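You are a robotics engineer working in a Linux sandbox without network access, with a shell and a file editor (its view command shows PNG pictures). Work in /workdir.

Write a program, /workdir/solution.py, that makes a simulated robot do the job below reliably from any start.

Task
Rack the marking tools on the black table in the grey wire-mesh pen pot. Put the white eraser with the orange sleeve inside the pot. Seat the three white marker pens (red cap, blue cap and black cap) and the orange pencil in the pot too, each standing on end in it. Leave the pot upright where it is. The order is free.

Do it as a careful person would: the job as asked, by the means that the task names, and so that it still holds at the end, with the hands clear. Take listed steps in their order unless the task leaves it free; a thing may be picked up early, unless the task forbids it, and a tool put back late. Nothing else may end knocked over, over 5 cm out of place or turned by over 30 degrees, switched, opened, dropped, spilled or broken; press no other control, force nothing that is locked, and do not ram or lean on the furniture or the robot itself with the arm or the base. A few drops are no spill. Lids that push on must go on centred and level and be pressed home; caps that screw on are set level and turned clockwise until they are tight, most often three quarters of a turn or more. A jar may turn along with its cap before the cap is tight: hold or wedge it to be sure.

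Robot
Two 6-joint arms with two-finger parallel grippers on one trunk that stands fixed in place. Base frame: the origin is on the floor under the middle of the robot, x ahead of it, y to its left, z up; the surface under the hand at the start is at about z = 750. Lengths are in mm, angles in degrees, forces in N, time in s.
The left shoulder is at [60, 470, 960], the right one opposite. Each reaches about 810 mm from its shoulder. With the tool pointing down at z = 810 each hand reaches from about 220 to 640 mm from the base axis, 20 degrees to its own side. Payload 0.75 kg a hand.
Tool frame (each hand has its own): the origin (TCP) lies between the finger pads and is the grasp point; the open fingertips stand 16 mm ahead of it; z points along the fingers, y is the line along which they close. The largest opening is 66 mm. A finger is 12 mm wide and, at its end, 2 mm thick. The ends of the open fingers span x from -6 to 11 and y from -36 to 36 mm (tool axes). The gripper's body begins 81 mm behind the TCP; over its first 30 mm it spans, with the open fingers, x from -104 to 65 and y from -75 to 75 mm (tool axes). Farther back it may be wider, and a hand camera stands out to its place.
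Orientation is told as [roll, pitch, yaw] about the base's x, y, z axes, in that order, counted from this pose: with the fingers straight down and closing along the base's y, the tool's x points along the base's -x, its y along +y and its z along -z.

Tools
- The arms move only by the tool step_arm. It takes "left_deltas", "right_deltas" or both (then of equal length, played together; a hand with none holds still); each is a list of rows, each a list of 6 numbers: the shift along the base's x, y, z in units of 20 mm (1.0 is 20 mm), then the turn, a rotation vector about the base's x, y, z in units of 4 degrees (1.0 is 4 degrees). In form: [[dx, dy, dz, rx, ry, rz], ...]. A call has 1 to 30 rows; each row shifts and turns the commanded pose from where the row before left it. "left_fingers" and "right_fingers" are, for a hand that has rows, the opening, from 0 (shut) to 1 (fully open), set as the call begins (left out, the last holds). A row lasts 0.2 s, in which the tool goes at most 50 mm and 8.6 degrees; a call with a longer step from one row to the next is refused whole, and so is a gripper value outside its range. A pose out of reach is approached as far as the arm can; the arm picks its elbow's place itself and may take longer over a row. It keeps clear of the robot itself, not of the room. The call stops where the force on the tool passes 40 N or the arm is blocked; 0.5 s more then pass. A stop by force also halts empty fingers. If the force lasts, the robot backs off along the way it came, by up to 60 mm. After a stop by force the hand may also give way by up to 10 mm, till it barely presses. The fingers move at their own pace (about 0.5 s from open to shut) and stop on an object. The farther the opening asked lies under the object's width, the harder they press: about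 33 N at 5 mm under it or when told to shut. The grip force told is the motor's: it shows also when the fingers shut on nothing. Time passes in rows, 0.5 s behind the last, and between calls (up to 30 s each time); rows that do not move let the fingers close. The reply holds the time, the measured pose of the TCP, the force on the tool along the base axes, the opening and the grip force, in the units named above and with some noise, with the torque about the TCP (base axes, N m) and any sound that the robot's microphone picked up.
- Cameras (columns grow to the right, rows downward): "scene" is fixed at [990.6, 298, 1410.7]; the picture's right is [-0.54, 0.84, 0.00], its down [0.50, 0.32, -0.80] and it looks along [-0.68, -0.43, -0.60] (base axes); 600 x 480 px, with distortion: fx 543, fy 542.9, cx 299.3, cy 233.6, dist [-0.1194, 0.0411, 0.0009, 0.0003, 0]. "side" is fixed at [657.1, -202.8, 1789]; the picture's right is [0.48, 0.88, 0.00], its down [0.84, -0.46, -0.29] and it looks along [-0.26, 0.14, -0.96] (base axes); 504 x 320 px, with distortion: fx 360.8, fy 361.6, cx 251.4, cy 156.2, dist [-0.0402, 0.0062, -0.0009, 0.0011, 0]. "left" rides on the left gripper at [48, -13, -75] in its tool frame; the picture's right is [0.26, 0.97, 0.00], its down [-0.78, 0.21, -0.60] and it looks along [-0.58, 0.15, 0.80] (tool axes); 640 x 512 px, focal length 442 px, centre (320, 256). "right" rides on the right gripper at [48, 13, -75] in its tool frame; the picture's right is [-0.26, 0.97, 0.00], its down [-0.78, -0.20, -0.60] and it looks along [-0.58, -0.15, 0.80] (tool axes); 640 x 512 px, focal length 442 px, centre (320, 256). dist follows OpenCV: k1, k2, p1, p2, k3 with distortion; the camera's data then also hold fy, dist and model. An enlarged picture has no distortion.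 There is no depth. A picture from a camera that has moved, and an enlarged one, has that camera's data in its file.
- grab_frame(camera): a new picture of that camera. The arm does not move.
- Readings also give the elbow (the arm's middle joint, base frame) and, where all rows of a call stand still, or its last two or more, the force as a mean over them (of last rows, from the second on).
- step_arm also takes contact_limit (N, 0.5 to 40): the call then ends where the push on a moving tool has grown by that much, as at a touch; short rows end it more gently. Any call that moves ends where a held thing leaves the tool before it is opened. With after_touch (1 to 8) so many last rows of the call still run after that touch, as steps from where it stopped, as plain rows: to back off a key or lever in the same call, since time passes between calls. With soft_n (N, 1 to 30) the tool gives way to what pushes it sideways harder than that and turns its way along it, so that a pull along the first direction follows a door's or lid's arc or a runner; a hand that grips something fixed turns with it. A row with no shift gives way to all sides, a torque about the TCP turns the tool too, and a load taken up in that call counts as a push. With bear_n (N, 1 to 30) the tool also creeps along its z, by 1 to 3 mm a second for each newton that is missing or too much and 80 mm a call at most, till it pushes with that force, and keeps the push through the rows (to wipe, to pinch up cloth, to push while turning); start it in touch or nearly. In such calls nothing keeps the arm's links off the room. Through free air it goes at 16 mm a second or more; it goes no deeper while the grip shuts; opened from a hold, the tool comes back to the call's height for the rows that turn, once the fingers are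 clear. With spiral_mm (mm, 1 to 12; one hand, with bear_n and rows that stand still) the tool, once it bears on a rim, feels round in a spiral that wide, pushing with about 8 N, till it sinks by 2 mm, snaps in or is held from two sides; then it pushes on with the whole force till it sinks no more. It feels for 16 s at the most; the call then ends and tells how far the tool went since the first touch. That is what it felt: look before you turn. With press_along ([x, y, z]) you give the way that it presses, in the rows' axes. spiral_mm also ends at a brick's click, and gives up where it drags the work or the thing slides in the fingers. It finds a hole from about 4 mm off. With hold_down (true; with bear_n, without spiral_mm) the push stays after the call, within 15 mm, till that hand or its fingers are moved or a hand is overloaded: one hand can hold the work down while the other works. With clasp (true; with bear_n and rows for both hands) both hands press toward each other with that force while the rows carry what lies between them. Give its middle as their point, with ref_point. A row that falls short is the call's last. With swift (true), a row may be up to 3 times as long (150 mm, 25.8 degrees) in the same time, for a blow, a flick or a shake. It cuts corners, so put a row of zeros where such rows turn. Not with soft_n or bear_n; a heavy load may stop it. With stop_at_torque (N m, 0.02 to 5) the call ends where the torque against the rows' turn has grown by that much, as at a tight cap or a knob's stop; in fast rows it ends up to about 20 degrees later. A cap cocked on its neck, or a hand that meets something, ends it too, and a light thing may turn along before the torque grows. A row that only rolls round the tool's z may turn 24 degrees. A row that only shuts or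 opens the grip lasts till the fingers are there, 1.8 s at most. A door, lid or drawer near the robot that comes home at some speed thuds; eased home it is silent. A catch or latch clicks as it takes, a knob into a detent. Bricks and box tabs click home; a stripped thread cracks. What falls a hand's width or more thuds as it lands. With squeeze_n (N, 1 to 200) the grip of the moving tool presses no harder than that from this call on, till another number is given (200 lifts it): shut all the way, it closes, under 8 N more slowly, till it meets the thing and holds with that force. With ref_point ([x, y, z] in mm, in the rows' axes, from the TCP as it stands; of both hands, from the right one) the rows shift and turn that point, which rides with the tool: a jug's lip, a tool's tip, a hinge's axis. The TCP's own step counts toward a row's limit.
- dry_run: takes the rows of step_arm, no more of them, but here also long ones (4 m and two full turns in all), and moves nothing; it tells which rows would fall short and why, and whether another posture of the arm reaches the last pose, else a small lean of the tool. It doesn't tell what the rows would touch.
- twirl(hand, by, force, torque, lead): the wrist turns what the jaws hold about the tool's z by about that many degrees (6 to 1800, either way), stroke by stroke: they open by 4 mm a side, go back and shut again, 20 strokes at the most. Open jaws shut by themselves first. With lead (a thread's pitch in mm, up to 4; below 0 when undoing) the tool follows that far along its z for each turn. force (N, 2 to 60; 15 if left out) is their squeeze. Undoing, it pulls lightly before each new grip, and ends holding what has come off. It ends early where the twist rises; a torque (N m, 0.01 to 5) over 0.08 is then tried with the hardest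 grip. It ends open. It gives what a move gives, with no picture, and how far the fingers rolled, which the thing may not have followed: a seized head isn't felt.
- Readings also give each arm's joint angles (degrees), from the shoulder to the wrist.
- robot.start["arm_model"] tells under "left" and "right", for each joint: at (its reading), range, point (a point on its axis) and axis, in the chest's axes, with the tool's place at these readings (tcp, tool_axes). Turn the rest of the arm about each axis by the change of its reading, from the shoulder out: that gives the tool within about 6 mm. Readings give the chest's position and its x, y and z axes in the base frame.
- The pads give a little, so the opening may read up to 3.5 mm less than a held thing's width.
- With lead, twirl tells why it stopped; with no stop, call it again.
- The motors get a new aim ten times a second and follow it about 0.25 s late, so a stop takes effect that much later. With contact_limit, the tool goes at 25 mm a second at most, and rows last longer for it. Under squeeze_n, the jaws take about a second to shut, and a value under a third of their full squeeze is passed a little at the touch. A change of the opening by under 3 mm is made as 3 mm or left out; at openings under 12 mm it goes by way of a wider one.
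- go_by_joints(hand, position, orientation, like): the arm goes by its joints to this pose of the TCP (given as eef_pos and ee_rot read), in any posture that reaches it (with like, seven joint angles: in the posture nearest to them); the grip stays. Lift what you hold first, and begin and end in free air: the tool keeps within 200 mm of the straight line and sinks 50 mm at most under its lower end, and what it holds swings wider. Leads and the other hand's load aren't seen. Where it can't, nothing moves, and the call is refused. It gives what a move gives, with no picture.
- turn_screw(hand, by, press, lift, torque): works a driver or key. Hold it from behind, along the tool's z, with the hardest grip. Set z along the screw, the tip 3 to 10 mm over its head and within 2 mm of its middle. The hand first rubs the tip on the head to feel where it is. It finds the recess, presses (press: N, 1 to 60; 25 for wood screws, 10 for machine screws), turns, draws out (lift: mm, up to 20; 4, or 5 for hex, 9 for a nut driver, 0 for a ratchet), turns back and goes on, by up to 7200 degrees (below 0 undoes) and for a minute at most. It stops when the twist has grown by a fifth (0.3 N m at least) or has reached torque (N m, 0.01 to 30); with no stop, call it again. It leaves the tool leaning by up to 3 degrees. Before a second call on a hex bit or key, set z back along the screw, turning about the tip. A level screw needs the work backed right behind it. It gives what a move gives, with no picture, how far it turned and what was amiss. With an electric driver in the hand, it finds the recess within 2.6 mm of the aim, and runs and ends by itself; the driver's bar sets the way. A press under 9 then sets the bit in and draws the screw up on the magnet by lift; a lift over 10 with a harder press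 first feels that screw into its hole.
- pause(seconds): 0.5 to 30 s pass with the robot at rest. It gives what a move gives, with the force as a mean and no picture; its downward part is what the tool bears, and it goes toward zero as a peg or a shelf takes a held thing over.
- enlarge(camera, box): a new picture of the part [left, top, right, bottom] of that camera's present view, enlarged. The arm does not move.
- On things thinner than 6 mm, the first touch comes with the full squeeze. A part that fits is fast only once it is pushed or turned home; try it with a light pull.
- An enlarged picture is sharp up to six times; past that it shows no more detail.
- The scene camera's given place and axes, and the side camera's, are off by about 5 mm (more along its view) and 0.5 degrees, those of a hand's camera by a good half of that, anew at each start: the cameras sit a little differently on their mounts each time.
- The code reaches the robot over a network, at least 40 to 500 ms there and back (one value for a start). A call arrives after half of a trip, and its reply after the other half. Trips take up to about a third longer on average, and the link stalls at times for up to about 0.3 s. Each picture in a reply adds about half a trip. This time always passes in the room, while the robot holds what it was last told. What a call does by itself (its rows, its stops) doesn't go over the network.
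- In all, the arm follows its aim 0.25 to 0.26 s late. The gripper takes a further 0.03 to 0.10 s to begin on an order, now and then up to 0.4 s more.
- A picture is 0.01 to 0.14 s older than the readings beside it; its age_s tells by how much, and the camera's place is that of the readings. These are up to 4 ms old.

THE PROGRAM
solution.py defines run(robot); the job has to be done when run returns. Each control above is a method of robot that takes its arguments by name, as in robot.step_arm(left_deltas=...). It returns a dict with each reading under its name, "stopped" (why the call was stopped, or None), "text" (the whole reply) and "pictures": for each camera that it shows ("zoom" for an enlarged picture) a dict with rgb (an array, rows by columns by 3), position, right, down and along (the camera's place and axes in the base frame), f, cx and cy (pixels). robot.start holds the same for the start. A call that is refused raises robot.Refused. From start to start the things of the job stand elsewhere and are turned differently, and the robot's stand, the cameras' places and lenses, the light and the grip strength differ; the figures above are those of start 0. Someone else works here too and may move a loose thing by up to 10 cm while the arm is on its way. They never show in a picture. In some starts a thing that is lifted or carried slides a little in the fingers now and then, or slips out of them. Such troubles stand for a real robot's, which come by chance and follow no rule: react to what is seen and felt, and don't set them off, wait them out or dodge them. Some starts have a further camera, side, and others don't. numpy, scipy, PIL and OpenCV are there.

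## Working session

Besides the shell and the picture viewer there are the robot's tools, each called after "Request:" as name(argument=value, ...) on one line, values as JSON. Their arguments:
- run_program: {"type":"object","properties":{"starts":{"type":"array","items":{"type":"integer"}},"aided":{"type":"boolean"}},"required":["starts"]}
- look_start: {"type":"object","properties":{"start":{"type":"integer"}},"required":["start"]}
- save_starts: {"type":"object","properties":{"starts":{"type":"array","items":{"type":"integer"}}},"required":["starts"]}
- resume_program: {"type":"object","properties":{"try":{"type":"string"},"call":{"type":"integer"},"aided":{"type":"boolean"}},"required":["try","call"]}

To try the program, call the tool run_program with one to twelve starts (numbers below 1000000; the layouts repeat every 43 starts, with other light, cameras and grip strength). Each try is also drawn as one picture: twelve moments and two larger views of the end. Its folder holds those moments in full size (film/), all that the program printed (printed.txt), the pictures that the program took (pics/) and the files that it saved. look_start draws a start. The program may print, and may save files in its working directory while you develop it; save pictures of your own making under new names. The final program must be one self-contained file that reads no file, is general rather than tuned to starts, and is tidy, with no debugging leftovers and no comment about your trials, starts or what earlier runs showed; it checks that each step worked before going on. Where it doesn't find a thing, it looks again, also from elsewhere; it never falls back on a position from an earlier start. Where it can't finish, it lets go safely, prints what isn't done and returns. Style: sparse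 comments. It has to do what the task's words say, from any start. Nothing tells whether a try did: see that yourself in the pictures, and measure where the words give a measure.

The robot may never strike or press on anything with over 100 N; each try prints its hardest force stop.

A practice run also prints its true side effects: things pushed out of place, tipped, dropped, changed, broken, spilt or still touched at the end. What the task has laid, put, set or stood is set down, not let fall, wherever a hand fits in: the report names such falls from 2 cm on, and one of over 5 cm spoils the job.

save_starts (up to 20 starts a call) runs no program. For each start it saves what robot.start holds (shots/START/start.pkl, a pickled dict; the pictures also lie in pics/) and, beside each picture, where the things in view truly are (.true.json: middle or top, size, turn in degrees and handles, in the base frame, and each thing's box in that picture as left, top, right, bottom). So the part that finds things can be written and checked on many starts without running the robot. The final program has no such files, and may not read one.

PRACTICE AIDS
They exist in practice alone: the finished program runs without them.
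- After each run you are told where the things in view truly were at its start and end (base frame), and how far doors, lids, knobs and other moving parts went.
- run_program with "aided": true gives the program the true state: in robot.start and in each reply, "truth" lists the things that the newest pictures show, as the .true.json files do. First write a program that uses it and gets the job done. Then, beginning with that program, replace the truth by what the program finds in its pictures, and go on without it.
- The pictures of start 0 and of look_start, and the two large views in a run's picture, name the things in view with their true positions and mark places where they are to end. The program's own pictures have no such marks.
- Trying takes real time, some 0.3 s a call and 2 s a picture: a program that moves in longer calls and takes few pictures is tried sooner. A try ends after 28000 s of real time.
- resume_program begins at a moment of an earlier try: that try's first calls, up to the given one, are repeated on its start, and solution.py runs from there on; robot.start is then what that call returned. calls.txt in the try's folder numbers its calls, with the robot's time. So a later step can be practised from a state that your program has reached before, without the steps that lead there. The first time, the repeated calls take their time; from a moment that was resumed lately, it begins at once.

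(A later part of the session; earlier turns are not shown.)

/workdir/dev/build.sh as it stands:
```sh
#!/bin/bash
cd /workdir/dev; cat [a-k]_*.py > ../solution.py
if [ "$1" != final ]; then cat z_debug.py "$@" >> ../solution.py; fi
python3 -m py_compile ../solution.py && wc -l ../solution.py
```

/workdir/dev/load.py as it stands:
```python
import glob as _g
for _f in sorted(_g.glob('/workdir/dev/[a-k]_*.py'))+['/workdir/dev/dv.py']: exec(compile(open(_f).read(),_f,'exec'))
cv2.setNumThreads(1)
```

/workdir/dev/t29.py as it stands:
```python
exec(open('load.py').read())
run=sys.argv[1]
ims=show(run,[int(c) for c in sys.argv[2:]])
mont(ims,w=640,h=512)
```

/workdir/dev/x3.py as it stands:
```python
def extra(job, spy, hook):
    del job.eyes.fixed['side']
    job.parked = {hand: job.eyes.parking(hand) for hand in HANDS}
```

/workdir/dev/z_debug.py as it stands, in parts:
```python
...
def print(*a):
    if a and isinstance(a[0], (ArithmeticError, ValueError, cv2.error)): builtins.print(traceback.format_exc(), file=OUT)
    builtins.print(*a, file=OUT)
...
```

```bash
cd /workdir/runs; for r in 836869 139664 2861 915785; do echo "#### $r"; grep -A14 "isn't where" 025_start$r/dbg.txt | grep "discover\|^lay" | cut -c1-190; done; echo; sed -n '/^\[85\] travel/,/^\[100\]/p' 025_start648445/dbg.txt | head -30 | cut -c1-170; grep -B8 -A28 "held thing left" 025_start648445/dbg.txt | cut -c1-200 | head -70; cd ../dev; python3 t29.py 025_start648445 78 81 86 >/dev/null
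```

```text
#### 836869
lay eraser [492.3  67.9 756. ]
[60] discover era[-1.4  2.9 -0. ]
#### 139664
[35] discover eraser NOT FOUND
[36] discover eraser NOT FOUND
[37] discover eraser NOT FOUND
[38] discover eraser NOT FOUND
[39] discover eraser NOT FOUND
[40] discover eraser NOT FOUND
[41] discover eraser NOT FOUND
[42] discover eraser NOT FOUND
lay eraser [ 568.  -212.2  755.7]
#### 2861
lay red marker [690.  274.4 759. ]
[169] discover red[3.  0.4 0. ]
#### 915785
lay eraser [ 470.2 -171.2  756. ]
[33] discover era[ 3.9 -0.6  0. ]

[85] travel right [ 37.  43.  57.  12.  57. -25.] err 0.6
lay red marker [630.8  91.1 759.8]
[86] t=188 right: red[-2.2 -1.   0. ] m0.88
plan left cost 3.5 lay slant 54 tool [631.  94. 773.] az -95 cpu 44
[87] travel right [ -8. -25. 128.   0.  77.  -0.] err 0.4
[88] travel left [-47.  22.  71.  -0.  78.  -0.] err 0.3
lay blue marker [476.1  55.4 762.5]
[89] t=203 left: blu[ 54.7 -13.7   0. ] m0.52
[90] travel left [-62.  34.  69.  18.  66. -61.] err 0.3
lay blue marker [428.5  53.6 769.1]
[91] t=207 left: blu[-3.6 -6.8  0. ] m0.75; red[-2.8 -3.6  0. ] m0.91
[92] travel left [-34.  35.  67. -14.  67.  60.] err 0.4
[93] t=213 left: pot[-0.2 -3.4 -0.5] m0.67; red[-4.3 -1.3  0. ] m0.93
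[95] travel left [ -31.   40.   52.  -35.   72. -106.] err 0.6
[96] t=224 left: blu[-2.5 -4.2 -0. ] m0.77; pen[ 0.5 -1.8  0.6] m0.54
[99] travel left [-66.  42.  50.  42.  73. 107.] err 1.0
[100] t=240 left: blu[-1.2 -3.7 -0. ] m0.82; pen[ 0.4 -1.7  0.6] m0.64
[141] go [542. -30. 777.] miss 1.5 off [1.3 0.4 0.7] w 33.8 F [-24.0, -15.3, 6.8]
[147] touch 1.6 Fz 5.2
[148] grip 0 -> 15.5 tool [545.6 -30.4 768.5] lowest 751.8
[149] go [546. -30. 789.] miss 2.0 off [-0.6 -0.7 -2.9] w 15.5 F [24.5, 15.5, -10.2]
[150] go [542. -30. 827.] miss 1.8 off [ 0.1 -0.6 -2.7] w 15.5 F [20.9, 11.5, -9.0]
[151] pursue n=302 score 0.63 red[-3.  -2.1  0.2] az-90 el1 (T yaw90 tilt31 z799) moved [ 1.   2.5 -1. ] 1deg ri:0.62/0.5 sc:0.64/0.5
[151] t=318 right: blu[-1.2 -4.4 -0.1] m0.76; red[-3.2 -2.3  0.2] az-90 el2 (T yaw90 tilt31 z799) m0.59
[152] t=318 scene: red[-3.1 -2.   0.1] az-90 el1 (T yaw90 tilt31 z799) m0.64
[153] STOP stopped in row 9 (right hand): the held thing left the tool; the commanded pose is now the measured one
[153] TEXT ['stopped in row 9 (right hand): the held thing left the tool; the commanded pose is now the measured one']
the right arm stopped: stopped in row 9 (right hand): the held thing left the tool; the commanded pose is now the measured one
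!!!!! RECOVER 153
===== red marker
[158] jump right
[158] travel right [ -8. -25. 128.   0.  77.  -0.] err 0.9
[159] t=333 scene: bla[ 1.  -1.2  0. ] m0.64; blu[-1.3 -4.3 -0.1] m0.81; pen[-0.5 -2.   0.6] m0.86; pot[-2.  -1.3 -0.5] m0.64
lay red marker [532.9 -21.7 759. ]
[159] discover red[-4.1 -0.8  1. ] az90 el0 (T yaw90 tilt36 z745)
plan right cost 0.3 pot slant 66 tool [533. -75. 768.] az 90 cpu 55
[160] travel right [ 38.  47.  48.   7.  76. -32.] err 0.6
[161] t=345 right: red[-3.9 -1.1  1. ] az90 el0 (T yaw90 tilt36 z745) m0.95
[162] travel right [ 33.  54.  51.  24.  63. -64.] err 0.8
[163] go [533. -76. 828.] miss 2.4 off [-0.7 -1.4 -3. ] w 34.1 F [-26.0, -17.3, 0.9]
[164] t=348 right: red[-3.8 -1.3  1. ] az90 el0 (T yaw90 tilt36 z745) m0.88
[165] go [533. -76. 786.] miss 1.6 off [-0.4 -0.3 -2.6] w 34.1 F [-22.9, -15.6, 4.8]
[166] t=350 right: red[-3.8 -1.2  1. ] az90 el0 (T yaw90 tilt36 z745) m0.86
[167] go [533. -76. 778.] miss 1.5 off [1.4 0.  0.8] w 34.1 F [6.9, 3.2, 5.1]
[173] touch 1.1 Fz 8.4
[174] grip 0 -> 15.8 tool [533.4 -75.4 769. ] lowest 751.2
[175] go [533. -75. 789.] miss 2.9 off [-1.1 -0.8 -4.2] w 15.8 F [3.2, 1.9, -7.7]
[176] go [533. -76. 828.] miss 2.0 off [-0.3 -0.4 -3.3] w 15.8 F [3.4, 0.9, -8.2]
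[177] pursue n=337 score 0.69 red[-3.7  0.  -0.4] az-90 el4 (T yaw90 tilt36 z791) moved [ 0.4  2.  -6.3] 4deg ri:0.78/0.6 sc:0.36/0.2
[177] t=364 right: red[-3.7  0.4 -0.6] az-90 el4 (T yaw90 tilt36 z791) m0.76
[178] t=364 scene: pot[-1.7 -1.5 -0.5] m0.33
[179] travel right [ 54.  39.  58. -57. 108. -71.] err 0.2
[180] pursue n=316 score 0.67 red[-2.7 -1.9 -0.5] az115 el89 (T yaw-86 tilt91 z904) moved [0.2 0.1 1.2] 1deg ri:0.60/0.6 sc:0.74/1.0
[180] t=371 right: pot[-1.9 -1.6 -0.5] m0.59; red[-3.  -1.7 -0.2] az120 el89 (T yaw-86 tilt91 z904) m0.67
[181] t=371 scene: blu[-1.2 -4.3 -0.1] m0.82; pen[-0.5 -2.   0.6] m0.83; pot[-1.5 -1.5 -0.6] m0.52; red[-2.5 -1.6 -0.4] az119 el89 (T yaw-86 tilt91 z904) m0.81
[180] pursue n=1 score 0.42 era[-1.1 -1.5 -1.3] az-134 el89 (T yaw128 tilt90 z754) moved [-2.4 -1.8  0.1] 1deg ri:0.30/1.0 sc:0.53/1.0
```

View /tmp/a.jpg

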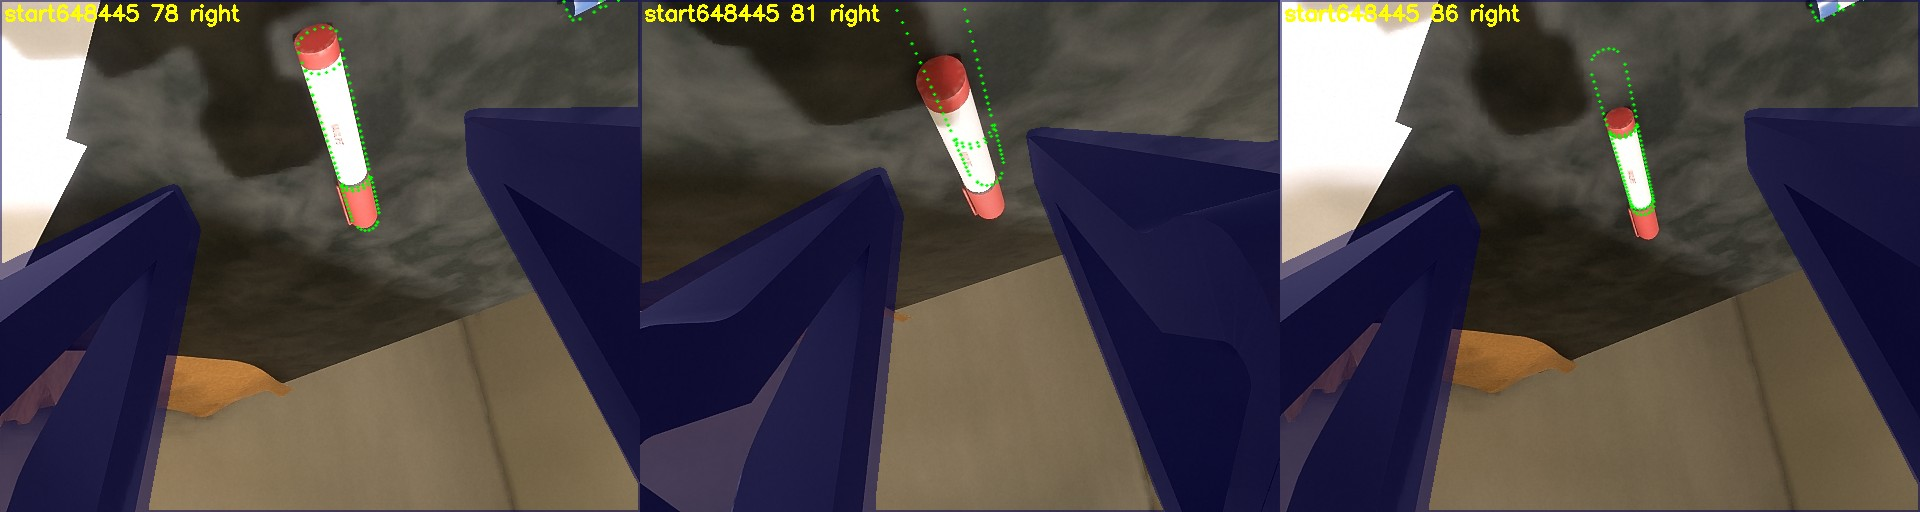

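```bash
cd /workdir/dev; ./build.sh; python3 -c "
import random
random.seed(77)
L=[]
while len(L)<96:
    n=random.randrange(1000,1000000)
    if n%43<30: L.append(n)
for i in range(0,96,12): print(L[i:i+12])
print([n%43 for n in [209550, 566416, 711756, 191493, 987684, 207442, 938156, 402838, 314302, 23618, 379735, 175017]])"
```

```text
2342 ../solution.py
[838933, 266005, 342737, 863512, 986307, 121651, 500370, 250362, 153537, 694235, 525937, 3544]
[893462, 30728, 877006, 522299, 182067, 831932, 853864, 201519, 532958, 877288, 408427, 92417]
[578752, 274000, 560906, 493478, 237557, 201999, 76374, 85881, 887459, 210853, 732099, 588311]
[945926, 459899, 625239, 739471, 105694, 881265, 742757, 776630, 345851, 892021, 93028, 100535]
[962398, 820533, 823280, 565106, 286132, 658529, 965406, 579870, 128381, 369483, 60133, 869417]
[810260, 788541, 611813, 992813, 557760, 260842, 230805, 496230, 775005, 843904, 403997, 14413]
[994255, 37801, 664193, 42373, 376444, 798082, 454829, 124624, 950085, 722707, 495421, 863554]
[687312, 100815, 557977, 97285, 885479, 960719, 371094, 969531, 855901, 604542, 1745, 833690]
[11, 20, 20, 14, 17, 10, 25, 14, 15, 11, 2, 7]
```

Request:
run_program(starts=[209550,566416,711756,191493,987684,207442,938156,402838,314302,23618,379735,175017], aided=true)

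```text
start 209550: the program ran to its end; ended at 603 s after 285 calls; force stops 0; side effects: none; picture: runs/026_start209550/film.png
truly, at the start (base frame, mm): eraser middle [400.0, -343.0, 756.0], turned -52.0 degrees; pen pot middle [400.0, -121.0, 799.0], turned -90.0 degrees; marker pen middle [489.0, 81.0, 759.0], turned -16.0 degrees; marker pen middle [313.0, -57.0, 759.0], turned 79.0 degrees; marker pen middle [466.0, -363.0, 759.0], turned 88.0 degrees; orange pencil middle [221.0, -54.0, 753.0], turned 141.0 degrees; white tailor's chalk middle [250.0, -321.0, 753.0], turned -90.0 degrees
truly, at the end (base frame, mm): eraser middle [401.0, -111.0, 785.0], turned 100.0 degrees; pen pot middle [400.0, -120.0, 799.0], turned -89.0 degrees; marker pen middle [423.0, -123.0, 821.0], turned -97.0 degrees; marker pen middle [376.0, -115.0, 821.0], turned -86.0 degrees; marker pen middle [398.0, -142.0, 821.0], turned 78.0 degrees; orange pencil middle [382.0, -139.0, 817.0], turned 51.0 degrees; white tailor's chalk middle [250.0, -321.0, 753.0], turned -90.0 degrees; narrow cloth offcut middle [615.0, -329.0, 751.0], its own corners [[544.0, -275.0, 751.0], [599.0, -378.0, 752.0], [682.0, -349.0, 750.0], [684.0, -295.0, 762.0]], 100% lying open
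cpu 118 calls 285 pictures 101 attempts {'eraser': 2, 'pencil': 1, 're

start 566416: the program ran to its end; ended at 629 s after 340 calls; force stops 0; side effects: none; picture: runs/026_start566416/film.png
truly, at the start (base frame, mm): eraser middle [529.0, -32.0, 756.0], turned -76.0 degrees; pen pot middle [581.0, 128.0, 799.0], turned -154.0 degrees; marker pen middle [712.0, 240.0, 759.0], turned 177.0 degrees; marker pen middle [443.0, 317.0, 759.0], turned -129.0 degrees; marker pen middle [588.0, -51.0, 759.0], turned -103.0 degrees; orange pencil middle [381.0, 46.0, 753.0], turned 20.0 degrees; white tailor's chalk middle [386.0, -100.0, 753.0], turned -90.0 degrees
truly, at the end (base frame, mm): eraser middle [600.0, 122.0, 785.0], turned -111.0 degrees; pen pot middle [583.0, 130.0, 799.0], turned -156.0 degrees; marker pen middle [585.0, 110.0, 821.0], turned -72.0 degrees; marker pen middle [601.0, 147.0, 821.0], turned -79.0 degrees; marker pen middle [560.0, 133.0, 821.0], turned -71.0 degrees; orange pencil middle [583.0, 157.0, 817.0], turned -88.0 degrees
cpu 110 calls 340 pictures 113 attempts {'eraser': 2, 'pencil': 1, 're

start 711756: the program ran to its end; ended at 686 s after 347 calls; force stops 0; side effects: none; picture: runs/026_start711756/film.png
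truly, at the start (base frame, mm): eraser middle [529.0, -32.0, 756.0], turned -76.0 degrees; pen pot middle [581.0, 128.0, 799.0], turned -154.0 degrees; marker pen middle [712.0, 240.0, 759.0], turned 177.0 degrees; marker pen middle [443.0, 317.0, 759.0], turned -129.0 degrees; marker pen middle [588.0, -51.0, 759.0], turned -103.0 degrees; orange pencil middle [381.0, 46.0, 753.0], turned 20.0 degrees; white tailor's chalk middle [386.0, -100.0, 753.0], turned -90.0 degrees
truly, at the end (base frame, mm): eraser middle [599.0, 118.0, 785.0], turned -107.0 degrees; pen pot middle [581.0, 128.0, 799.0], turned -154.0 degrees; marker pen middle [600.0, 143.0, 821.0], turned -90.0 degrees; marker pen middle [579.0, 110.0, 821.0], turned 1.0 degrees; marker pen middle [560.0, 137.0, 821.0], turned -87.0 degrees; orange pencil middle [581.0, 156.0, 817.0], turned -86.0 degrees
cpu 109 calls 347 pictures 111 attempts {'eraser': 2, 'pencil': 1, 're

start 191493: the program ran to its end; ended at 764 s after 344 calls; force stops 0; side effects: none; picture: runs/026_start191493/film.png
truly, at the start (base frame, mm): eraser middle [420.0, -127.0, 756.0], turned -152.0 degrees; pen pot middle [500.0, 35.0, 799.0], turned -54.0 degrees; marker pen middle [601.0, 77.0, 759.0], turned 72.0 degrees; marker pen middle [441.0, 196.0, 759.0], turned -124.0 degrees; marker pen middle [417.0, -251.0, 759.0], turned 135.0 degrees; orange pencil middle [387.0, 31.0, 753.0], turned -130.0 degrees; white tailor's chalk middle [350.0, -146.0, 753.0], turned -90.0 degrees
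truly, at the end (base frame, mm): eraser middle [513.0, 50.0, 785.0], turned -36.0 degrees; pen pot middle [499.0, 35.0, 799.0], turned -54.0 degrees; marker pen middle [517.0, 25.0, 821.0], turned -52.0 degrees; marker pen middle [495.0, 13.0, 821.0], turned -12.0 degrees; marker pen middle [481.0, 41.0, 821.0], turned 22.0 degrees; orange pencil middle [476.0, 18.0, 818.0], turned -153.0 degrees; white tailor's chalk middle [350.0, -146.0, 753.0], turned -90.0 degrees
cpu 149 calls 344 pictures 117 attempts {'eraser': 3, 'pencil': 1, 're

start 987684: the program ran to its end; ended at 601 s after 339 calls; force stops 0; side effects: none; picture: runs/026_start987684/film.png
truly, at the start (base frame, mm): eraser middle [578.0, 66.0, 756.0], turned -106.0 degrees; pen pot middle [630.0, 172.0, 799.0], turned -138.0 degrees; marker pen middle [531.0, 308.0, 759.0], turned -151.0 degrees; marker pen middle [383.0, 338.0, 759.0], turned 51.0 degrees; marker pen middle [365.0, -163.0, 759.0], turned -68.0 degrees; orange pencil middle [363.0, 10.0, 753.0], turned 174.0 degrees; white tailor's chalk middle [350.0, -67.0, 753.0], turned -90.0 degrees
truly, at the end (base frame, mm): eraser middle [646.0, 163.0, 785.0], turned -101.0 degrees; pen pot middle [630.0, 172.0, 799.0], turned -137.0 degrees; marker pen middle [645.0, 189.0, 821.0], turned -56.0 degrees; marker pen middle [626.0, 152.0, 821.0], turned -5.0 degrees; marker pen middle [611.0, 179.0, 821.0], turned -77.0 degrees; orange pencil middle [626.0, 200.0, 818.0], turned 90.0 degrees
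[200] TEXT ['stopped in row 16 (left hand): the held thing left the to | the left arm stopped: stopped in row 16 (left hand): the held thing le | cpu 114 calls 339 pictures 113 attempts {'eraser': 3, 'pencil': 1, 're

start 207442: the program ran to its end; ended at 589 s after 309 calls; force stops 0; side effects: none; picture: runs/026_start207442/film.png
truly, at the start (base frame, mm): eraser middle [464.0, -377.0, 756.0], turned -6.0 degrees; pen pot middle [400.0, -192.0, 799.0], turned -90.0 degrees; marker pen middle [483.0, 7.0, 759.0], turned -116.0 degrees; marker pen middle [299.0, 93.0, 759.0], turned 46.0 degrees; marker pen middle [292.0, -402.0, 759.0], turned 83.0 degrees; orange pencil middle [280.0, -162.0, 753.0], turned -69.0 degrees; white tailor's chalk middle [250.0, -392.0, 753.0], turned -90.0 degrees; narrow cloth offcut middle [615.0, -379.0, 751.0], its own corners [[544.0, -325.0, 751.0], [599.0, -428.0, 752.0], [682.0, -399.0, 750.0], [684.0, -345.0, 762.0]], 100% lying open
truly, at the end (base frame, mm): eraser middle [401.0, -185.0, 785.0], turned 115.0 degrees; pen pot middle [399.0, -191.0, 799.0], turned -90.0 degrees; marker pen middle [418.0, -191.0, 821.0], turned -59.0 degrees; marker pen middle [405.0, -210.0, 821.0], turned -7.0 degrees; marker pen middle [378.0, -204.0, 821.0], turned -40.0 degrees; orange pencil middle [398.0, -165.0, 817.0], turned 64.0 degrees; white tailor's chalk middle [250.0, -392.0, 753.0], turned -90.0 degrees; narrow cloth offcut middle [615.0, -379.0, 751.0], its own corners [[544.0, -325.0, 751.0], [599.0, -428.0, 752.0], [682.0, -399.0, 750.0], [684.0, -345.0, 762.0]], 100% lying open
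the blue marker isn't where it was | [258] TEXT ['heard: thud', 'stopped in row 11 (right hand): the held t | the right arm stopped: stopped in row 11 (right hand): the held thing  | cpu 128 calls 309 pictures 107 attempts {'eraser': 2, 'pencil': 2, 're

start 938156: the program ran to its end; ended at 679 s after 377 calls; force stops 0; side effects: none; picture: runs/026_start938156/film.png
truly, at the start (base frame, mm): eraser middle [482.0, -11.0, 756.0], turned -5.0 degrees; pen pot middle [573.0, 90.0, 799.0], turned -107.0 degrees; marker pen middle [540.0, 286.0, 759.0], turned -56.0 degrees; marker pen middle [276.0, 299.0, 759.0], turned -137.0 degrees; marker pen middle [351.0, -230.0, 759.0], turned 24.0 degrees; orange pencil middle [373.0, 79.0, 753.0], turned -40.0 degrees; white tailor's chalk middle [300.0, -109.0, 753.0], turned -90.0 degrees
truly, at the end (base frame, mm): eraser middle [592.0, 82.0, 785.0], turned 118.0 degrees; pen pot middle [575.0, 91.0, 799.0], turned -105.0 degrees; marker pen middle [595.0, 105.0, 821.0], turned -65.0 degrees; marker pen middle [576.0, 69.0, 821.0], turned -7.0 degrees; marker pen middle [557.0, 101.0, 821.0], turned -82.0 degrees; orange pencil middle [574.0, 117.0, 818.0], turned 87.0 degrees
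[99] TEXT ['stopped in row 5 (left hand): the held thing left the tool | the left arm stopped: stopped in row 5 (left hand): the held thing lef | the red marker isn't where it was | cpu 132 calls 377 pictures 139 attempts {'eraser': 2, 'pencil': 2, 're

start 402838: the program ran to its end; ended at 724 s after 348 calls; force stops 0; side effects: none; picture: runs/026_start402838/film.png
truly, at the start (base frame, mm): eraser middle [420.0, -127.0, 756.0], turned -152.0 degrees; pen pot middle [500.0, 35.0, 799.0], turned -54.0 degrees; marker pen middle [601.0, 77.0, 759.0], turned 72.0 degrees; marker pen middle [441.0, 196.0, 759.0], turned -124.0 degrees; marker pen middle [417.0, -251.0, 759.0], turned 135.0 degrees; orange pencil middle [387.0, 31.0, 753.0], turned -130.0 degrees; white tailor's chalk middle [350.0, -146.0, 753.0], turned -90.0 degrees
truly, at the end (base frame, mm): eraser middle [520.0, 29.0, 785.0], turned -28.0 degrees; pen pot middle [500.0, 34.0, 799.0], turned -53.0 degrees; marker pen middle [504.0, 11.0, 821.0], turned -66.0 degrees; marker pen middle [516.0, 51.0, 821.0], turned -98.0 degrees; marker pen middle [478.0, 29.0, 821.0], turned 20.0 degrees; orange pencil middle [482.0, 50.0, 817.0], turned 147.0 degrees; white tailor's chalk middle [350.0, -146.0, 753.0], turned -90.0 degrees
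cpu 132 calls 348 pictures 123 attempts {'eraser': 3, 'pencil': 1, 're

start 314302: the program ran to its end; ended at 742 s after 351 calls; force stops 0; side effects: none; picture: runs/026_start314302/film.png
truly, at the start (base frame, mm): eraser middle [503.0, -232.0, 756.0], turned 2.0 degrees; pen pot middle [493.0, 43.0, 799.0], turned -88.0 degrees; marker pen middle [594.0, 123.0, 759.0], turned 13.0 degrees; marker pen middle [325.0, 87.0, 759.0], turned 5.0 degrees; marker pen middle [462.0, -130.0, 759.0], turned -63.0 degrees; orange pencil middle [235.0, -177.0, 753.0], turned -87.0 degrees; white tailor's chalk middle [300.0, -269.0, 753.0], turned -90.0 degrees
truly, at the end (base frame, mm): eraser middle [510.0, 54.0, 785.0], turned 128.0 degrees; pen pot middle [493.0, 43.0, 799.0], turned -87.0 degrees; marker pen middle [516.0, 31.0, 821.0], turned -112.0 degrees; marker pen middle [494.0, 21.0, 821.0], turned -30.0 degrees; marker pen middle [474.0, 51.0, 821.0], turned 18.0 degrees; orange pencil middle [471.0, 29.0, 817.0], turned 25.0 degrees; white tailor's chalk middle [300.0, -269.0, 753.0], turned -90.0 degrees
cpu 143 calls 351 pictures 130 attempts {'eraser': 2, 'pencil': 2, 're

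start 23618: the program ran to its end; ended at 581 s after 279 calls; force stops 0; side effects: none; picture: runs/026_start23618/film.png
truly, at the start (base frame, mm): eraser middle [400.0, -343.0, 756.0], turned -52.0 degrees; pen pot middle [400.0, -121.0, 799.0], turned -90.0 degrees; marker pen middle [489.0, 81.0, 759.0], turned -16.0 degrees; marker pen middle [313.0, -57.0, 759.0], turned 79.0 degrees; marker pen middle [466.0, -363.0, 759.0], turned 88.0 degrees; orange pencil middle [221.0, -54.0, 753.0], turned 141.0 degrees; white tailor's chalk middle [250.0, -321.0, 753.0], turned -90.0 degrees; narrow cloth offcut middle [615.0, -329.0, 751.0], its own corners [[544.0, -275.0, 751.0], [599.0, -378.0, 752.0], [682.0, -349.0, 750.0], [684.0, -295.0, 762.0]], 100% lying open
truly, at the end (base frame, mm): eraser middle [401.0, -118.0, 785.0], turned 125.0 degrees; pen pot middle [400.0, -121.0, 799.0], turned -90.0 degrees; marker pen middle [421.0, -111.0, 821.0], turned -94.0 degrees; marker pen middle [418.0, -136.0, 821.0], turned -131.0 degrees; marker pen middle [383.0, -134.0, 821.0], turned -50.0 degrees; orange pencil middle [377.0, -108.0, 817.0], turned -62.0 degrees; white tailor's chalk middle [250.0, -321.0, 753.0], turned -90.0 degrees
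cpu 110 calls 279 pictures 104 attempts {'eraser': 2, 'pencil': 1, 're

start 379735: the program ran to its end; ended at 617 s after 329 calls; force stops 0; side effects: none; picture: runs/026_start379735/film.png
truly, at the start (base frame, mm): eraser middle [503.0, 48.0, 756.0], turned 143.0 degrees; pen pot middle [486.0, 239.0, 799.0], turned 14.0 degrees; marker pen middle [543.0, 408.0, 759.0], turned -88.0 degrees; marker pen middle [397.0, 365.0, 759.0], turned 147.0 degrees; marker pen middle [383.0, -48.0, 759.0], turned 88.0 degrees; orange pencil middle [267.0, 274.0, 753.0], turned -127.0 degrees; narrow tape roll middle [727.0, -627.0, 754.0], turned -152.0 degrees
truly, at the end (base frame, mm): eraser middle [491.0, 252.0, 785.0], turned 29.0 degrees; pen pot middle [486.0, 239.0, 799.0], turned 14.0 degrees; marker pen middle [508.0, 240.0, 821.0], turned -110.0 degrees; marker pen middle [495.0, 220.0, 821.0], turned -116.0 degrees; marker pen middle [461.0, 244.0, 821.0], turned -99.0 degrees; orange pencil middle [467.0, 223.0, 816.0], turned 37.0 degrees
cpu 113 calls 329 pictures 124 attempts {'eraser': 3, 'pencil': 1, 're

start 175017: the program ran to its end; ended at 666 s after 338 calls; force stops 0; side effects: none; picture: runs/026_start175017/film.png
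truly, at the start (base frame, mm): eraser middle [383.0, 111.0, 756.0], turned -160.0 degrees; pen pot middle [532.0, 161.0, 799.0], turned 104.0 degrees; marker pen middle [414.0, 331.0, 759.0], turned -91.0 degrees; marker pen middle [281.0, 327.0, 759.0], turned -84.0 degrees; marker pen middle [403.0, -124.0, 759.0], turned -112.0 degrees; orange pencil middle [373.0, 196.0, 753.0], turned -143.0 degrees; white tailor's chalk middle [250.0, -39.0, 753.0], turned -90.0 degrees
truly, at the end (base frame, mm): eraser middle [542.0, 163.0, 785.0], turned 121.0 degrees; pen pot middle [535.0, 163.0, 799.0], turned 104.0 degrees; marker pen middle [551.0, 182.0, 821.0], turned -96.0 degrees; marker pen middle [539.0, 141.0, 821.0], turned -18.0 degrees; marker pen middle [512.0, 163.0, 821.0], turned -91.0 degrees; orange pencil middle [526.0, 188.0, 818.0], turned 117.0 degrees; narrow cloth offcut middle [615.0, -379.0, 751.0], its own corners [[545.0, -325.0, 751.0], [599.0, -428.0, 752.0], [682.0, -399.0, 750.0], [684.0, -345.0, 762.0]], 100% lying open
cpu 118 calls 338 pictures 123 attempts {'eraser': 3, 'pencil': 1, 're
```

```bash
cd /workdir/runs; for r in 987684 207442 938156; do echo "#### $r"; grep -B7 -A12 "STOP.*held thing" 026_start$r/dbg.txt | grep -v TEXT | cut -c1-170; done; cd ../dev; ./build.sh x3.py
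```

```text
#### 987684
[194] grip 0 -> 15.7 tool [350.8 293.  769.7] lowest 752.3
[195] go [351. 293. 790.] miss 1.4 off [-0.5  0.3 -2.1] w 15.7 F [8.2, -8.9, -11.8]
[196] go [350. 293. 827.] miss 1.8 off [-0.3  1.1 -2.3] w 15.7 F [-2.4, 3.1, -10.5]
[197] pursue n=309 score 0.74 blu[ 3.6  2.3 -1.5] az51 el2 (T yaw51 tilt2 z805) moved [ 0.   0.3 -3.9] 2deg le:0.57/0.5 sc:0.92/0.8 si:0.65/0.2
[197] t=366 left: blu[ 3.   1.5 -1. ] az51 el2 (T yaw51 tilt2 z805) m0.60
[198] t=366 scene: blu[ 3.7  2.  -1.7] az50 el2 (T yaw51 tilt2 z805) m0.93
[199] t=366 side: 
[200] STOP stopped in row 16 (left hand): the held thing left the tool; the commanded pose is now the measured one
the left arm stopped: stopped in row 16 (left hand): the held thing left the tool; the commanded pose is now the measured one
!!!!! RECOVER 200
===== blue marker
[204] jump left
[204] travel left [  8. -25. 128.   0.  77.   0.] err 0.5
[205] t=379 scene: bla[7.2 2.2 0. ] m0.89; pen[4.6 1.4 0.6] m0.86; pot[ 3.8  2.3 -0.5] m0.58
[206] t=379 side: bla[7.2 2.2 0. ] m0.77; pen[4.6 1.4 0.6] m0.75; pot[ 3.9  2.4 -0.5] m0.34
lay blue marker [396.8 267.9 759. ]
[205] discover blu[3.8 1.9 0. ]
plan left cost 0.0 pot slant 50 tool [351. 232. 767.] az 38 cpu 79
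[207] travel left [-47.  10. 112.  10.  59. -87.] err 0.4
#### 207442
[252] grip 0 -> 6.6 tool [ 276.5 -156.3  767.1] lowest 751.1
[253] go [ 276. -156.  787.] miss 1.3 off [-0.7 -0.5 -1.7] w 6.6 F [-2.5, -3.3, -9.6]
[254] go [ 276. -156.  826.] miss 2.0 off [-1.9  0.1 -0.7] w 6.6 F [-0.9, -2.2, -9.6]
[255] pursue n=406 score 0.65 pen[-1.  -1.2 -0.2] az-69 el0 (T yaw-68 tilt3 z808) moved [ 0.9 -1.5 -1.2] 0deg ri:0.68/0.5 sc:0.73/0.6 si:0.23/0.1
[255] t=490 right: pen[-1.  -1.7  0.9] az-69 el0 (T yaw-68 tilt3 z808) m0.79
[256] t=490 scene: pen[-0.8 -1.6 -0.1] az-69 el0 (T yaw-68 tilt3 z808) m0.72; pot[-1.1 -1.9 -0.5] m0.67
[257] t=490 side: pot[-1.1 -1.9 -0.5] m0.67
[258] STOP stopped in row 11 (right hand): the held thing left the tool; the commanded pose is now the measured one
the right arm stopped: stopped in row 11 (right hand): the held thing left the tool; the commanded pose is now the measured one
!!!!! RECOVER 258
===== pencil
[262] jump right
[262] travel right [ -8. -25. 128.   0.  77.  -0.] err 1.2
[263] t=507 scene: pot[-2.2 -2.1 -0.5] m0.70
[264] t=507 side: pot[-1.9 -1.8 -0.4] m0.43
lay pencil [306.4 -24.1 753.6]
[263] discover pen[-1.4 -2.3  0.6] az142 el0 (T yaw-38 tilt120 z748)
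plan right cost 0.1 pot slant 58 tool [342. -52. 768.] az 142 cpu 103
[266] travel right [ 48.  34.  74.  13.  73. -95.] err 0.6
#### 938156
[90] t=193 left: red[-1.2 -1.6  0.1] m0.69
[91] go [506. 333. 785.] miss 0.7 off [0.1 0.3 1. ] w 33.8 F [-8.7, 0.7, 6.8]
[92] t=195 left: red[-1.2 -1.5  0.1] m0.60
[93] go [506. 333. 777.] miss 0.3 off [ 0.1 -0.1  0.4] w 33.8 F [4.1, 1.2, 5.2]
[96] touch 3.3 Fz 5.5
[97] grip 0 -> 15.5 tool [506.9 333.9 770.5] lowest 753.1
[98] go [507. 334. 790.] miss 0.5 off [-0.3 -0.2 -0.6] w 15.5 F [12.7, -0.7, -11.5]
[99] STOP stopped in row 5 (left hand): the held thing left the tool; the commanded pose is now the measured one
the left arm stopped: stopped in row 5 (left hand): the held thing left the tool; the commanded pose is now the measured one
!!!!! RECOVER 99
[101] go [506. 333. 827.] miss 5.6 off [ 3.6 -0.1  6.7] w 0.0 F [7.2, -0.7, -9.0]
===== red marker
[104] jump left
[104] travel left [  8. -25. 128.   0.  77.   0.] err 0.8
[105] t=215 scene: bla[1.3 0.4 0. ] m0.89; blu[ 0.  -4.9  0. ] m0.93; pen[ 0.8 -2.6  0.5] m0.85; pot[-1.7 -1.6 -0.3] m0.49
[106] t=215 side: bla[1.3 0.4 0. ] m0.79; blu[ 0.  -4.9  0. ] m0.86; pen[ 0.8 -2.6  0.5] m0.83; pot[-1.7 -1.4 -0.4] m0.28
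lay red marker [538.  288.8 759. ]
[105] discover red[-2.  -0.2  0. ]
plan left cost 0.0 pot slant 50 tool [505. 337. 767.] az -56 cpu 66
2345 ../solution.py
```

Request:
run_program(starts=[838933,266005,342737,863512,986307,121651,500370,250362,153537,694235,525937,3544], aided=true)

```text
start 838933: the program ran to its end; ended at 627 s after 335 calls; force stops 0; side effects: none; picture: runs/027_start838933/film.png
truly, at the start (base frame, mm): eraser middle [532.0, 120.0, 756.0], turned -24.0 degrees; pen pot middle [569.0, 245.0, 799.0], turned -97.0 degrees; marker pen middle [452.0, 356.0, 759.0], turned -86.0 degrees; marker pen middle [243.0, 350.0, 759.0], turned 81.0 degrees; marker pen middle [434.0, 87.0, 759.0], turned -85.0 degrees; orange pencil middle [350.0, 197.0, 753.0], turned -41.0 degrees; narrow cloth offcut middle [665.0, -329.0, 751.0], its own corners [[595.0, -275.0, 751.0], [649.0, -378.0, 752.0], [732.0, -349.0, 750.0], [734.0, -295.0, 762.0]], 100% lying open; curl of ravelled yarn middle [702.0, -303.0, 755.0], its own corners [[703.0, -291.0, 753.0], [689.0, -304.0, 751.0], [698.0, -314.0, 755.0], [720.0, -305.0, 760.0]], 100% lying open
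truly, at the end (base frame, mm): eraser middle [577.0, 231.0, 785.0], turned 129.0 degrees; pen pot middle [571.0, 246.0, 799.0], turned -98.0 degrees; marker pen middle [594.0, 248.0, 821.0], turned -71.0 degrees; marker pen middle [580.0, 265.0, 821.0], turned -86.0 degrees; marker pen middle [551.0, 249.0, 821.0], turned -66.0 degrees; orange pencil middle [558.0, 269.0, 817.0], turned 121.0 degrees
the red marker isn't where it was | cpu 88 calls 335 pictures 99 attempts {'eraser': 3, 'pencil': 2, 'red

start 266005: the program ran to its end; ended at 712 s after 336 calls; force stops 0; side effects: none; picture: runs/027_start266005/film.png
truly, at the start (base frame, mm): eraser middle [383.0, 111.0, 756.0], turned -161.0 degrees; pen pot middle [532.0, 161.0, 799.0], turned 104.0 degrees; marker pen middle [414.0, 331.0, 759.0], turned -91.0 degrees; marker pen middle [281.0, 327.0, 759.0], turned -84.0 degrees; marker pen middle [403.0, -124.0, 759.0], turned -112.0 degrees; orange pencil middle [373.0, 196.0, 753.0], turned -143.0 degrees; white tailor's chalk middle [250.0, -39.0, 753.0], turned -90.0 degrees
truly, at the end (base frame, mm): eraser middle [537.0, 158.0, 785.0], turned -65.0 degrees; pen pot middle [532.0, 161.0, 799.0], turned 104.0 degrees; marker pen middle [554.0, 172.0, 821.0], turned -96.0 degrees; marker pen middle [527.0, 135.0, 822.0], turned 20.0 degrees; marker pen middle [524.0, 179.0, 821.0], turned 4.0 degrees; orange pencil middle [507.0, 157.0, 817.0], turned -148.0 degrees; narrow cloth offcut middle [615.0, -379.0, 751.0], its own corners [[544.0, -325.0, 751.0], [599.0, -428.0, 752.0], [682.0, -399.0, 750.0], [684.0, -345.0, 762.0]], 100% lying open
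cpu 110 calls 336 pictures 102 attempts {'eraser': 3, 'pencil': 1, 're

start 342737: the program ran to its end; ended at 583 s after 300 calls; force stops 0; side effects: none; picture: runs/027_start342737/film.png
truly, at the start (base frame, mm): eraser middle [484.0, -30.0, 756.0], turned -66.0 degrees; pen pot middle [400.0, -11.0, 799.0], turned -90.0 degrees; marker pen middle [511.0, 236.0, 759.0], turned 46.0 degrees; marker pen middle [296.0, 255.0, 759.0], turned -85.0 degrees; marker pen middle [371.0, -293.0, 759.0], turned -114.0 degrees; orange pencil middle [300.0, -103.0, 753.0], turned 47.0 degrees; white tailor's chalk middle [250.0, -211.0, 753.0], turned -90.0 degrees
truly, at the end (base frame, mm): eraser middle [403.0, -15.0, 785.0], turned 134.0 degrees; pen pot middle [399.0, -10.0, 799.0], turned -92.0 degrees; marker pen middle [422.0, -4.0, 821.0], turned -109.0 degrees; marker pen middle [402.0, 15.0, 821.0], turned -18.0 degrees; marker pen middle [379.0, -7.0, 821.0], turned -11.0 degrees; orange pencil middle [379.0, -28.0, 818.0], turned -151.0 degrees; white tailor's chalk middle [250.0, -211.0, 753.0], turned -90.0 degrees; narrow cloth offcut middle [615.0, -329.0, 751.0], its own corners [[544.0, -275.0, 751.0], [599.0, -378.0, 752.0], [682.0, -349.0, 750.0], [684.0, -295.0, 762.0]], 100% lying open
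the eraser isn't where it was | cpu 94 calls 300 pictures 96 attempts {'eraser': 3, 'pencil': 2, 'red

start 863512: the program ran to its end; ended at 602 s after 266 calls; force stops 0; side effects: none; picture: runs/027_start863512/film.png
truly, at the start (base frame, mm): eraser middle [403.0, 86.0, 756.0], turned -169.0 degrees; pen pot middle [537.0, 149.0, 799.0], turned -130.0 degrees; marker pen middle [564.0, 346.0, 759.0], turned 141.0 degrees; marker pen middle [326.0, 352.0, 759.0], turned -106.0 degrees; marker pen middle [359.0, -111.0, 759.0], turned 144.0 degrees; orange pencil middle [266.0, 91.0, 753.0], turned 24.0 degrees; white tailor's chalk middle [300.0, -36.0, 753.0], turned -90.0 degrees
truly, at the end (base frame, mm): eraser middle [543.0, 148.0, 785.0], turned -110.0 degrees; pen pot middle [538.0, 149.0, 799.0], turned -129.0 degrees; marker pen middle [553.0, 165.0, 822.0], turned -82.0 degrees; marker pen middle [537.0, 127.0, 821.0], turned 3.0 degrees; marker pen middle [514.0, 154.0, 821.0], turned -72.0 degrees; orange pencil middle [545.0, 174.0, 817.0], turned 21.0 degrees
the eraser isn't where it was | cpu 80 calls 266 pictures 81 attempts {'eraser': 3, 'pencil': 1, 'red

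start 986307: the program ran to its end; ended at 1019 s after 419 calls; force stops 0; side effects: none; picture: runs/027_start986307/film.png
truly, at the start (base frame, mm): eraser middle [367.0, -205.0, 756.0], turned 175.0 degrees; pen pot middle [450.0, -61.0, 799.0], turned -90.0 degrees; marker pen middle [563.0, 156.0, 759.0], turned -137.0 degrees; marker pen middle [395.0, 78.0, 759.0], turned -133.0 degrees; marker pen middle [457.0, -268.0, 759.0], turned -167.0 degrees; orange pencil middle [301.0, -63.0, 753.0], turned 88.0 degrees; white tailor's chalk middle [300.0, -261.0, 753.0], turned -90.0 degrees; narrow cloth offcut middle [665.0, -279.0, 751.0], its own corners [[594.0, -225.0, 751.0], [649.0, -328.0, 752.0], [732.0, -299.0, 750.0], [734.0, -245.0, 762.0]], 100% lying open; curl of ravelled yarn middle [702.0, -253.0, 755.0], its own corners [[703.0, -241.0, 753.0], [689.0, -254.0, 751.0], [698.0, -264.0, 755.0], [720.0, -256.0, 760.0]], 100% lying open; frayed cloth sliver middle [709.0, -232.0, 756.0], its own corners [[696.0, -220.0, 751.0], [716.0, -250.0, 762.0], [718.0, -245.0, 761.0], [705.0, -221.0, 753.0]], 100% lying open; small card sheet middle [707.0, -105.0, 750.0], its own corners [[575.0, 20.0, 750.0], [634.0, -271.0, 750.0], [840.0, -229.0, 751.0], [780.0, 62.0, 750.0]], 100% lying open
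truly, at the end (base frame, mm): eraser middle [456.0, -58.0, 785.0], turned -60.0 degrees; pen pot middle [451.0, -62.0, 799.0], turned -90.0 degrees; marker pen middle [474.0, -68.0, 821.0], turned -27.0 degrees; marker pen middle [447.0, -38.0, 821.0], turned -92.0 degrees; marker pen middle [436.0, -79.0, 821.0], turned -11.0 degrees; orange pencil middle [425.0, -57.0, 817.0], turned -1.0 degrees; white tailor's chalk middle [300.0, -261.0, 753.0], turned -90.0 degrees
black marker now | there is no way to take the black marker now | there is no way to take the black marker now | there is no way to take the black marker now | there is no way to take the black marker now | there is no way to take the black marker now | there is no way to take the black marker now | there is no way to take the black marker now | there is no way to take the black marker now | there is no way to take the black marker now | there is no way to take the black marker now | there is no way to take the black marker now | there is no way to take the black marker now | Not done: the black marker isn't in the pot. | cpu 227 calls 419 pictures 139 attempts {'eraser': 2, 'pencil': 1, 're

start 121651: the program ran to its end; ended at 750 s after 350 calls; force stops 0; side effects: none; picture: runs/027_start121651/film.png
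truly, at the start (base frame, mm): eraser middle [384.0, 100.0, 756.0], turned 107.0 degrees; pen pot middle [442.0, 229.0, 799.0], turned -52.0 degrees; marker pen middle [559.0, 375.0, 759.0], turned 29.0 degrees; marker pen middle [312.0, 354.0, 759.0], turned -42.0 degrees; marker pen middle [510.0, -37.0, 759.0], turned -112.0 degrees; orange pencil middle [302.0, 207.0, 753.0], turned 117.0 degrees; white tailor's chalk middle [300.0, 15.0, 753.0], turned -90.0 degrees
truly, at the end (base frame, mm): eraser middle [440.0, 213.0, 785.0], turned 54.0 degrees; pen pot middle [444.0, 228.0, 799.0], turned -53.0 degrees; marker pen middle [470.0, 226.0, 821.0], turned -122.0 degrees; marker pen middle [453.0, 246.0, 821.0], turned -71.0 degrees; marker pen middle [424.0, 233.0, 821.0], turned -65.0 degrees; orange pencil middle [460.0, 213.0, 815.0], turned 125.0 degrees
the black marker isn't where it was | cpu 122 calls 350 pictures 110 attempts {'eraser': 2, 'pencil': 1, 're

start 500370: the program ran to its end; ended at 570 s after 290 calls; force stops 0; side effects: none; picture: runs/027_start500370/film.png
truly, at the start (base frame, mm): eraser middle [537.0, -218.0, 756.0], turned 128.0 degrees; pen pot middle [455.0, 41.0, 799.0], turned -165.0 degrees; marker pen middle [589.0, 213.0, 759.0], turned -51.0 degrees; marker pen middle [295.0, 225.0, 759.0], turned 7.0 degrees; marker pen middle [421.0, -145.0, 759.0], turned -123.0 degrees; orange pencil middle [291.0, -14.0, 753.0], turned 55.0 degrees; white tailor's chalk middle [330.0, -150.0, 753.0], turned -90.0 degrees
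truly, at the end (base frame, mm): eraser middle [469.0, 57.0, 785.0], turned -118.0 degrees; pen pot middle [456.0, 41.0, 799.0], turned -165.0 degrees; marker pen middle [478.0, 32.0, 821.0], turned -104.0 degrees; marker pen middle [458.0, 19.0, 821.0], turned 19.0 degrees; marker pen middle [443.0, 53.0, 821.0], turned 14.0 degrees; orange pencil middle [432.0, 29.0, 818.0], turned -145.0 degrees; white tailor's chalk middle [330.0, -150.0, 753.0], turned -90.0 degrees
cpu 91 calls 290 pictures 86 attempts {'eraser': 2, 'pencil': 1, 'red

start 250362: the program ran to its end; ended at 522 s after 256 calls; force stops 0; side effects: none; picture: runs/027_start250362/film.png
truly, at the start (base frame, mm): eraser middle [367.0, -205.0, 756.0], turned 175.0 degrees; pen pot middle [450.0, -61.0, 799.0], turned -90.0 degrees; marker pen middle [563.0, 156.0, 759.0], turned -137.0 degrees; marker pen middle [395.0, 78.0, 759.0], turned -133.0 degrees; marker pen middle [457.0, -268.0, 759.0], turned -167.0 degrees; orange pencil middle [301.0, -63.0, 753.0], turned 88.0 degrees; white tailor's chalk middle [300.0, -261.0, 753.0], turned -90.0 degrees
truly, at the end (base frame, mm): eraser middle [448.0, -53.0, 785.0], turned -77.0 degrees; pen pot middle [447.0, -59.0, 799.0], turned -90.0 degrees; marker pen middle [466.0, -62.0, 821.0], turned -88.0 degrees; marker pen middle [438.0, -37.0, 821.0], turned -96.0 degrees; marker pen middle [431.0, -76.0, 821.0], turned 4.0 degrees; orange pencil middle [448.0, -86.0, 817.0], turned 95.0 degrees; white tailor's chalk middle [300.0, -261.0, 753.0], turned -90.0 degrees
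cpu 80 calls 256 pictures 79 attempts {'eraser': 2, 'pencil': 1, 'red

start 153537: the program ran to its end; ended at 640 s after 312 calls; force stops 0; side effects: none; picture: runs/027_start153537/film.png
truly, at the start (base frame, mm): eraser middle [484.0, -30.0, 756.0], turned -66.0 degrees; pen pot middle [400.0, -11.0, 799.0], turned -90.0 degrees; marker pen middle [511.0, 236.0, 759.0], turned 46.0 degrees; marker pen middle [296.0, 255.0, 759.0], turned -85.0 degrees; marker pen middle [371.0, -293.0, 759.0], turned -114.0 degrees; orange pencil middle [300.0, -103.0, 753.0], turned 47.0 degrees; white tailor's chalk middle [250.0, -211.0, 753.0], turned -90.0 degrees; small card sheet middle [657.0, -155.0, 750.0], its own corners [[525.0, -30.0, 750.0], [584.0, -321.0, 750.0], [790.0, -279.0, 751.0], [730.0, 12.0, 750.0]], 100% lying open; narrow cloth offcut middle [615.0, -329.0, 751.0], its own corners [[545.0, -275.0, 751.0], [599.0, -378.0, 752.0], [682.0, -349.0, 750.0], [684.0, -295.0, 762.0]], 100% lying open
truly, at the end (base frame, mm): eraser middle [407.0, -2.0, 785.0], turned -58.0 degrees; pen pot middle [401.0, -10.0, 799.0], turned -90.0 degrees; marker pen middle [425.0, -18.0, 821.0], turned -111.0 degrees; marker pen middle [389.0, 10.0, 821.0], turned -124.0 degrees; marker pen middle [396.0, -29.0, 821.0], turned 4.0 degrees; orange pencil middle [375.0, -6.0, 817.0], turned -3.0 degrees; white tailor's chalk middle [250.0, -211.0, 753.0], turned -90.0 degrees
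the eraser isn't where it was | cpu 88 calls 312 pictures 92 attempts {'eraser': 3, 'pencil': 2, 'red

start 694235: the program ran to its end; ended at 651 s after 287 calls; force stops 0; side effects: none; picture: runs/027_start694235/film.png
truly, at the start (base frame, mm): eraser middle [585.0, -126.0, 756.0], turned 102.0 degrees; pen pot middle [500.0, -124.0, 799.0], turned -90.0 degrees; marker pen middle [499.0, 140.0, 759.0], turned -84.0 degrees; marker pen middle [400.0, -8.0, 759.0], turned 166.0 degrees; marker pen middle [492.0, -416.0, 759.0], turned 19.0 degrees; orange pencil middle [360.0, -92.0, 753.0], turned 20.0 degrees; white tailor's chalk middle [350.0, -324.0, 753.0], turned -90.0 degrees
truly, at the end (base frame, mm): eraser middle [506.0, -123.0, 785.0], turned 104.0 degrees; pen pot middle [499.0, -125.0, 799.0], turned -91.0 degrees; marker pen middle [498.0, -103.0, 821.0], turned -36.0 degrees; marker pen middle [514.0, -144.0, 821.0], turned 78.0 degrees; marker pen middle [480.0, -134.0, 821.0], turned -36.0 degrees; orange pencil middle [476.0, -110.0, 817.0], turned -30.0 degrees; white tailor's chalk middle [350.0, -324.0, 753.0], turned -90.0 degrees
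cpu 88 calls 287 pictures 88 attempts {'eraser': 2, 'pencil': 1, 'red

start 525937: the program ran to its end; ended at 691 s after 346 calls; force stops 0; side effects: none; picture: runs/027_start525937/film.png
truly, at the start (base frame, mm): eraser middle [384.0, 100.0, 756.0], turned 107.0 degrees; pen pot middle [442.0, 229.0, 799.0], turned -52.0 degrees; marker pen middle [559.0, 375.0, 759.0], turned 29.0 degrees; marker pen middle [312.0, 354.0, 759.0], turned -42.0 degrees; marker pen middle [510.0, -37.0, 759.0], turned -112.0 degrees; orange pencil middle [302.0, 207.0, 753.0], turned 117.0 degrees; narrow cloth offcut middle [665.0, -329.0, 751.0], its own corners [[595.0, -275.0, 751.0], [649.0, -378.0, 752.0], [732.0, -349.0, 750.0], [734.0, -295.0, 762.0]], 100% lying open; curl of ravelled yarn middle [702.0, -303.0, 755.0], its own corners [[703.0, -291.0, 753.0], [689.0, -304.0, 751.0], [698.0, -314.0, 755.0], [720.0, -305.0, 760.0]], 100% lying open
truly, at the end (base frame, mm): eraser middle [446.0, 227.0, 785.0], turned 144.0 degrees; pen pot middle [443.0, 228.0, 799.0], turned -52.0 degrees; marker pen middle [459.0, 211.0, 821.0], turned -122.0 degrees; marker pen middle [458.0, 244.0, 821.0], turned -116.0 degrees; marker pen middle [435.0, 206.0, 821.0], turned 12.0 degrees; orange pencil middle [418.0, 220.0, 817.0], turned 15.0 degrees
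something is in the way of the blue marker | cpu 113 calls 346 pictures 107 attempts {'eraser': 2, 'pencil': 1, 're

start 3544: the program ran to its end; ended at 509 s after 252 calls; force stops 0; side effects: none; picture: runs/027_start3544/film.png
truly, at the start (base frame, mm): eraser middle [493.0, -52.0, 756.0], turned 73.0 degrees; pen pot middle [580.0, 186.0, 799.0], turned 9.0 degrees; marker pen middle [501.0, 277.0, 759.0], turned 175.0 degrees; marker pen middle [278.0, 375.0, 759.0], turned 104.0 degrees; marker pen middle [332.0, 67.0, 759.0], turned 16.0 degrees; orange pencil middle [340.0, 150.0, 753.0], turned 17.0 degrees; narrow tape roll middle [727.0, -677.0, 754.0], turned -152.0 degrees
truly, at the end (base frame, mm): eraser middle [591.0, 167.0, 785.0], turned -158.0 degrees; pen pot middle [580.0, 186.0, 799.0], turned 9.0 degrees; marker pen middle [603.0, 188.0, 821.0], turned -70.0 degrees; marker pen middle [587.0, 207.0, 821.0], turned -61.0 degrees; marker pen middle [562.0, 185.0, 821.0], turned 4.0 degrees; orange pencil middle [557.0, 166.0, 818.0], turned 21.0 degrees
cpu 94 calls 252 pictures 82 attempts {'eraser': 2, 'pencil': 1, 'red
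```

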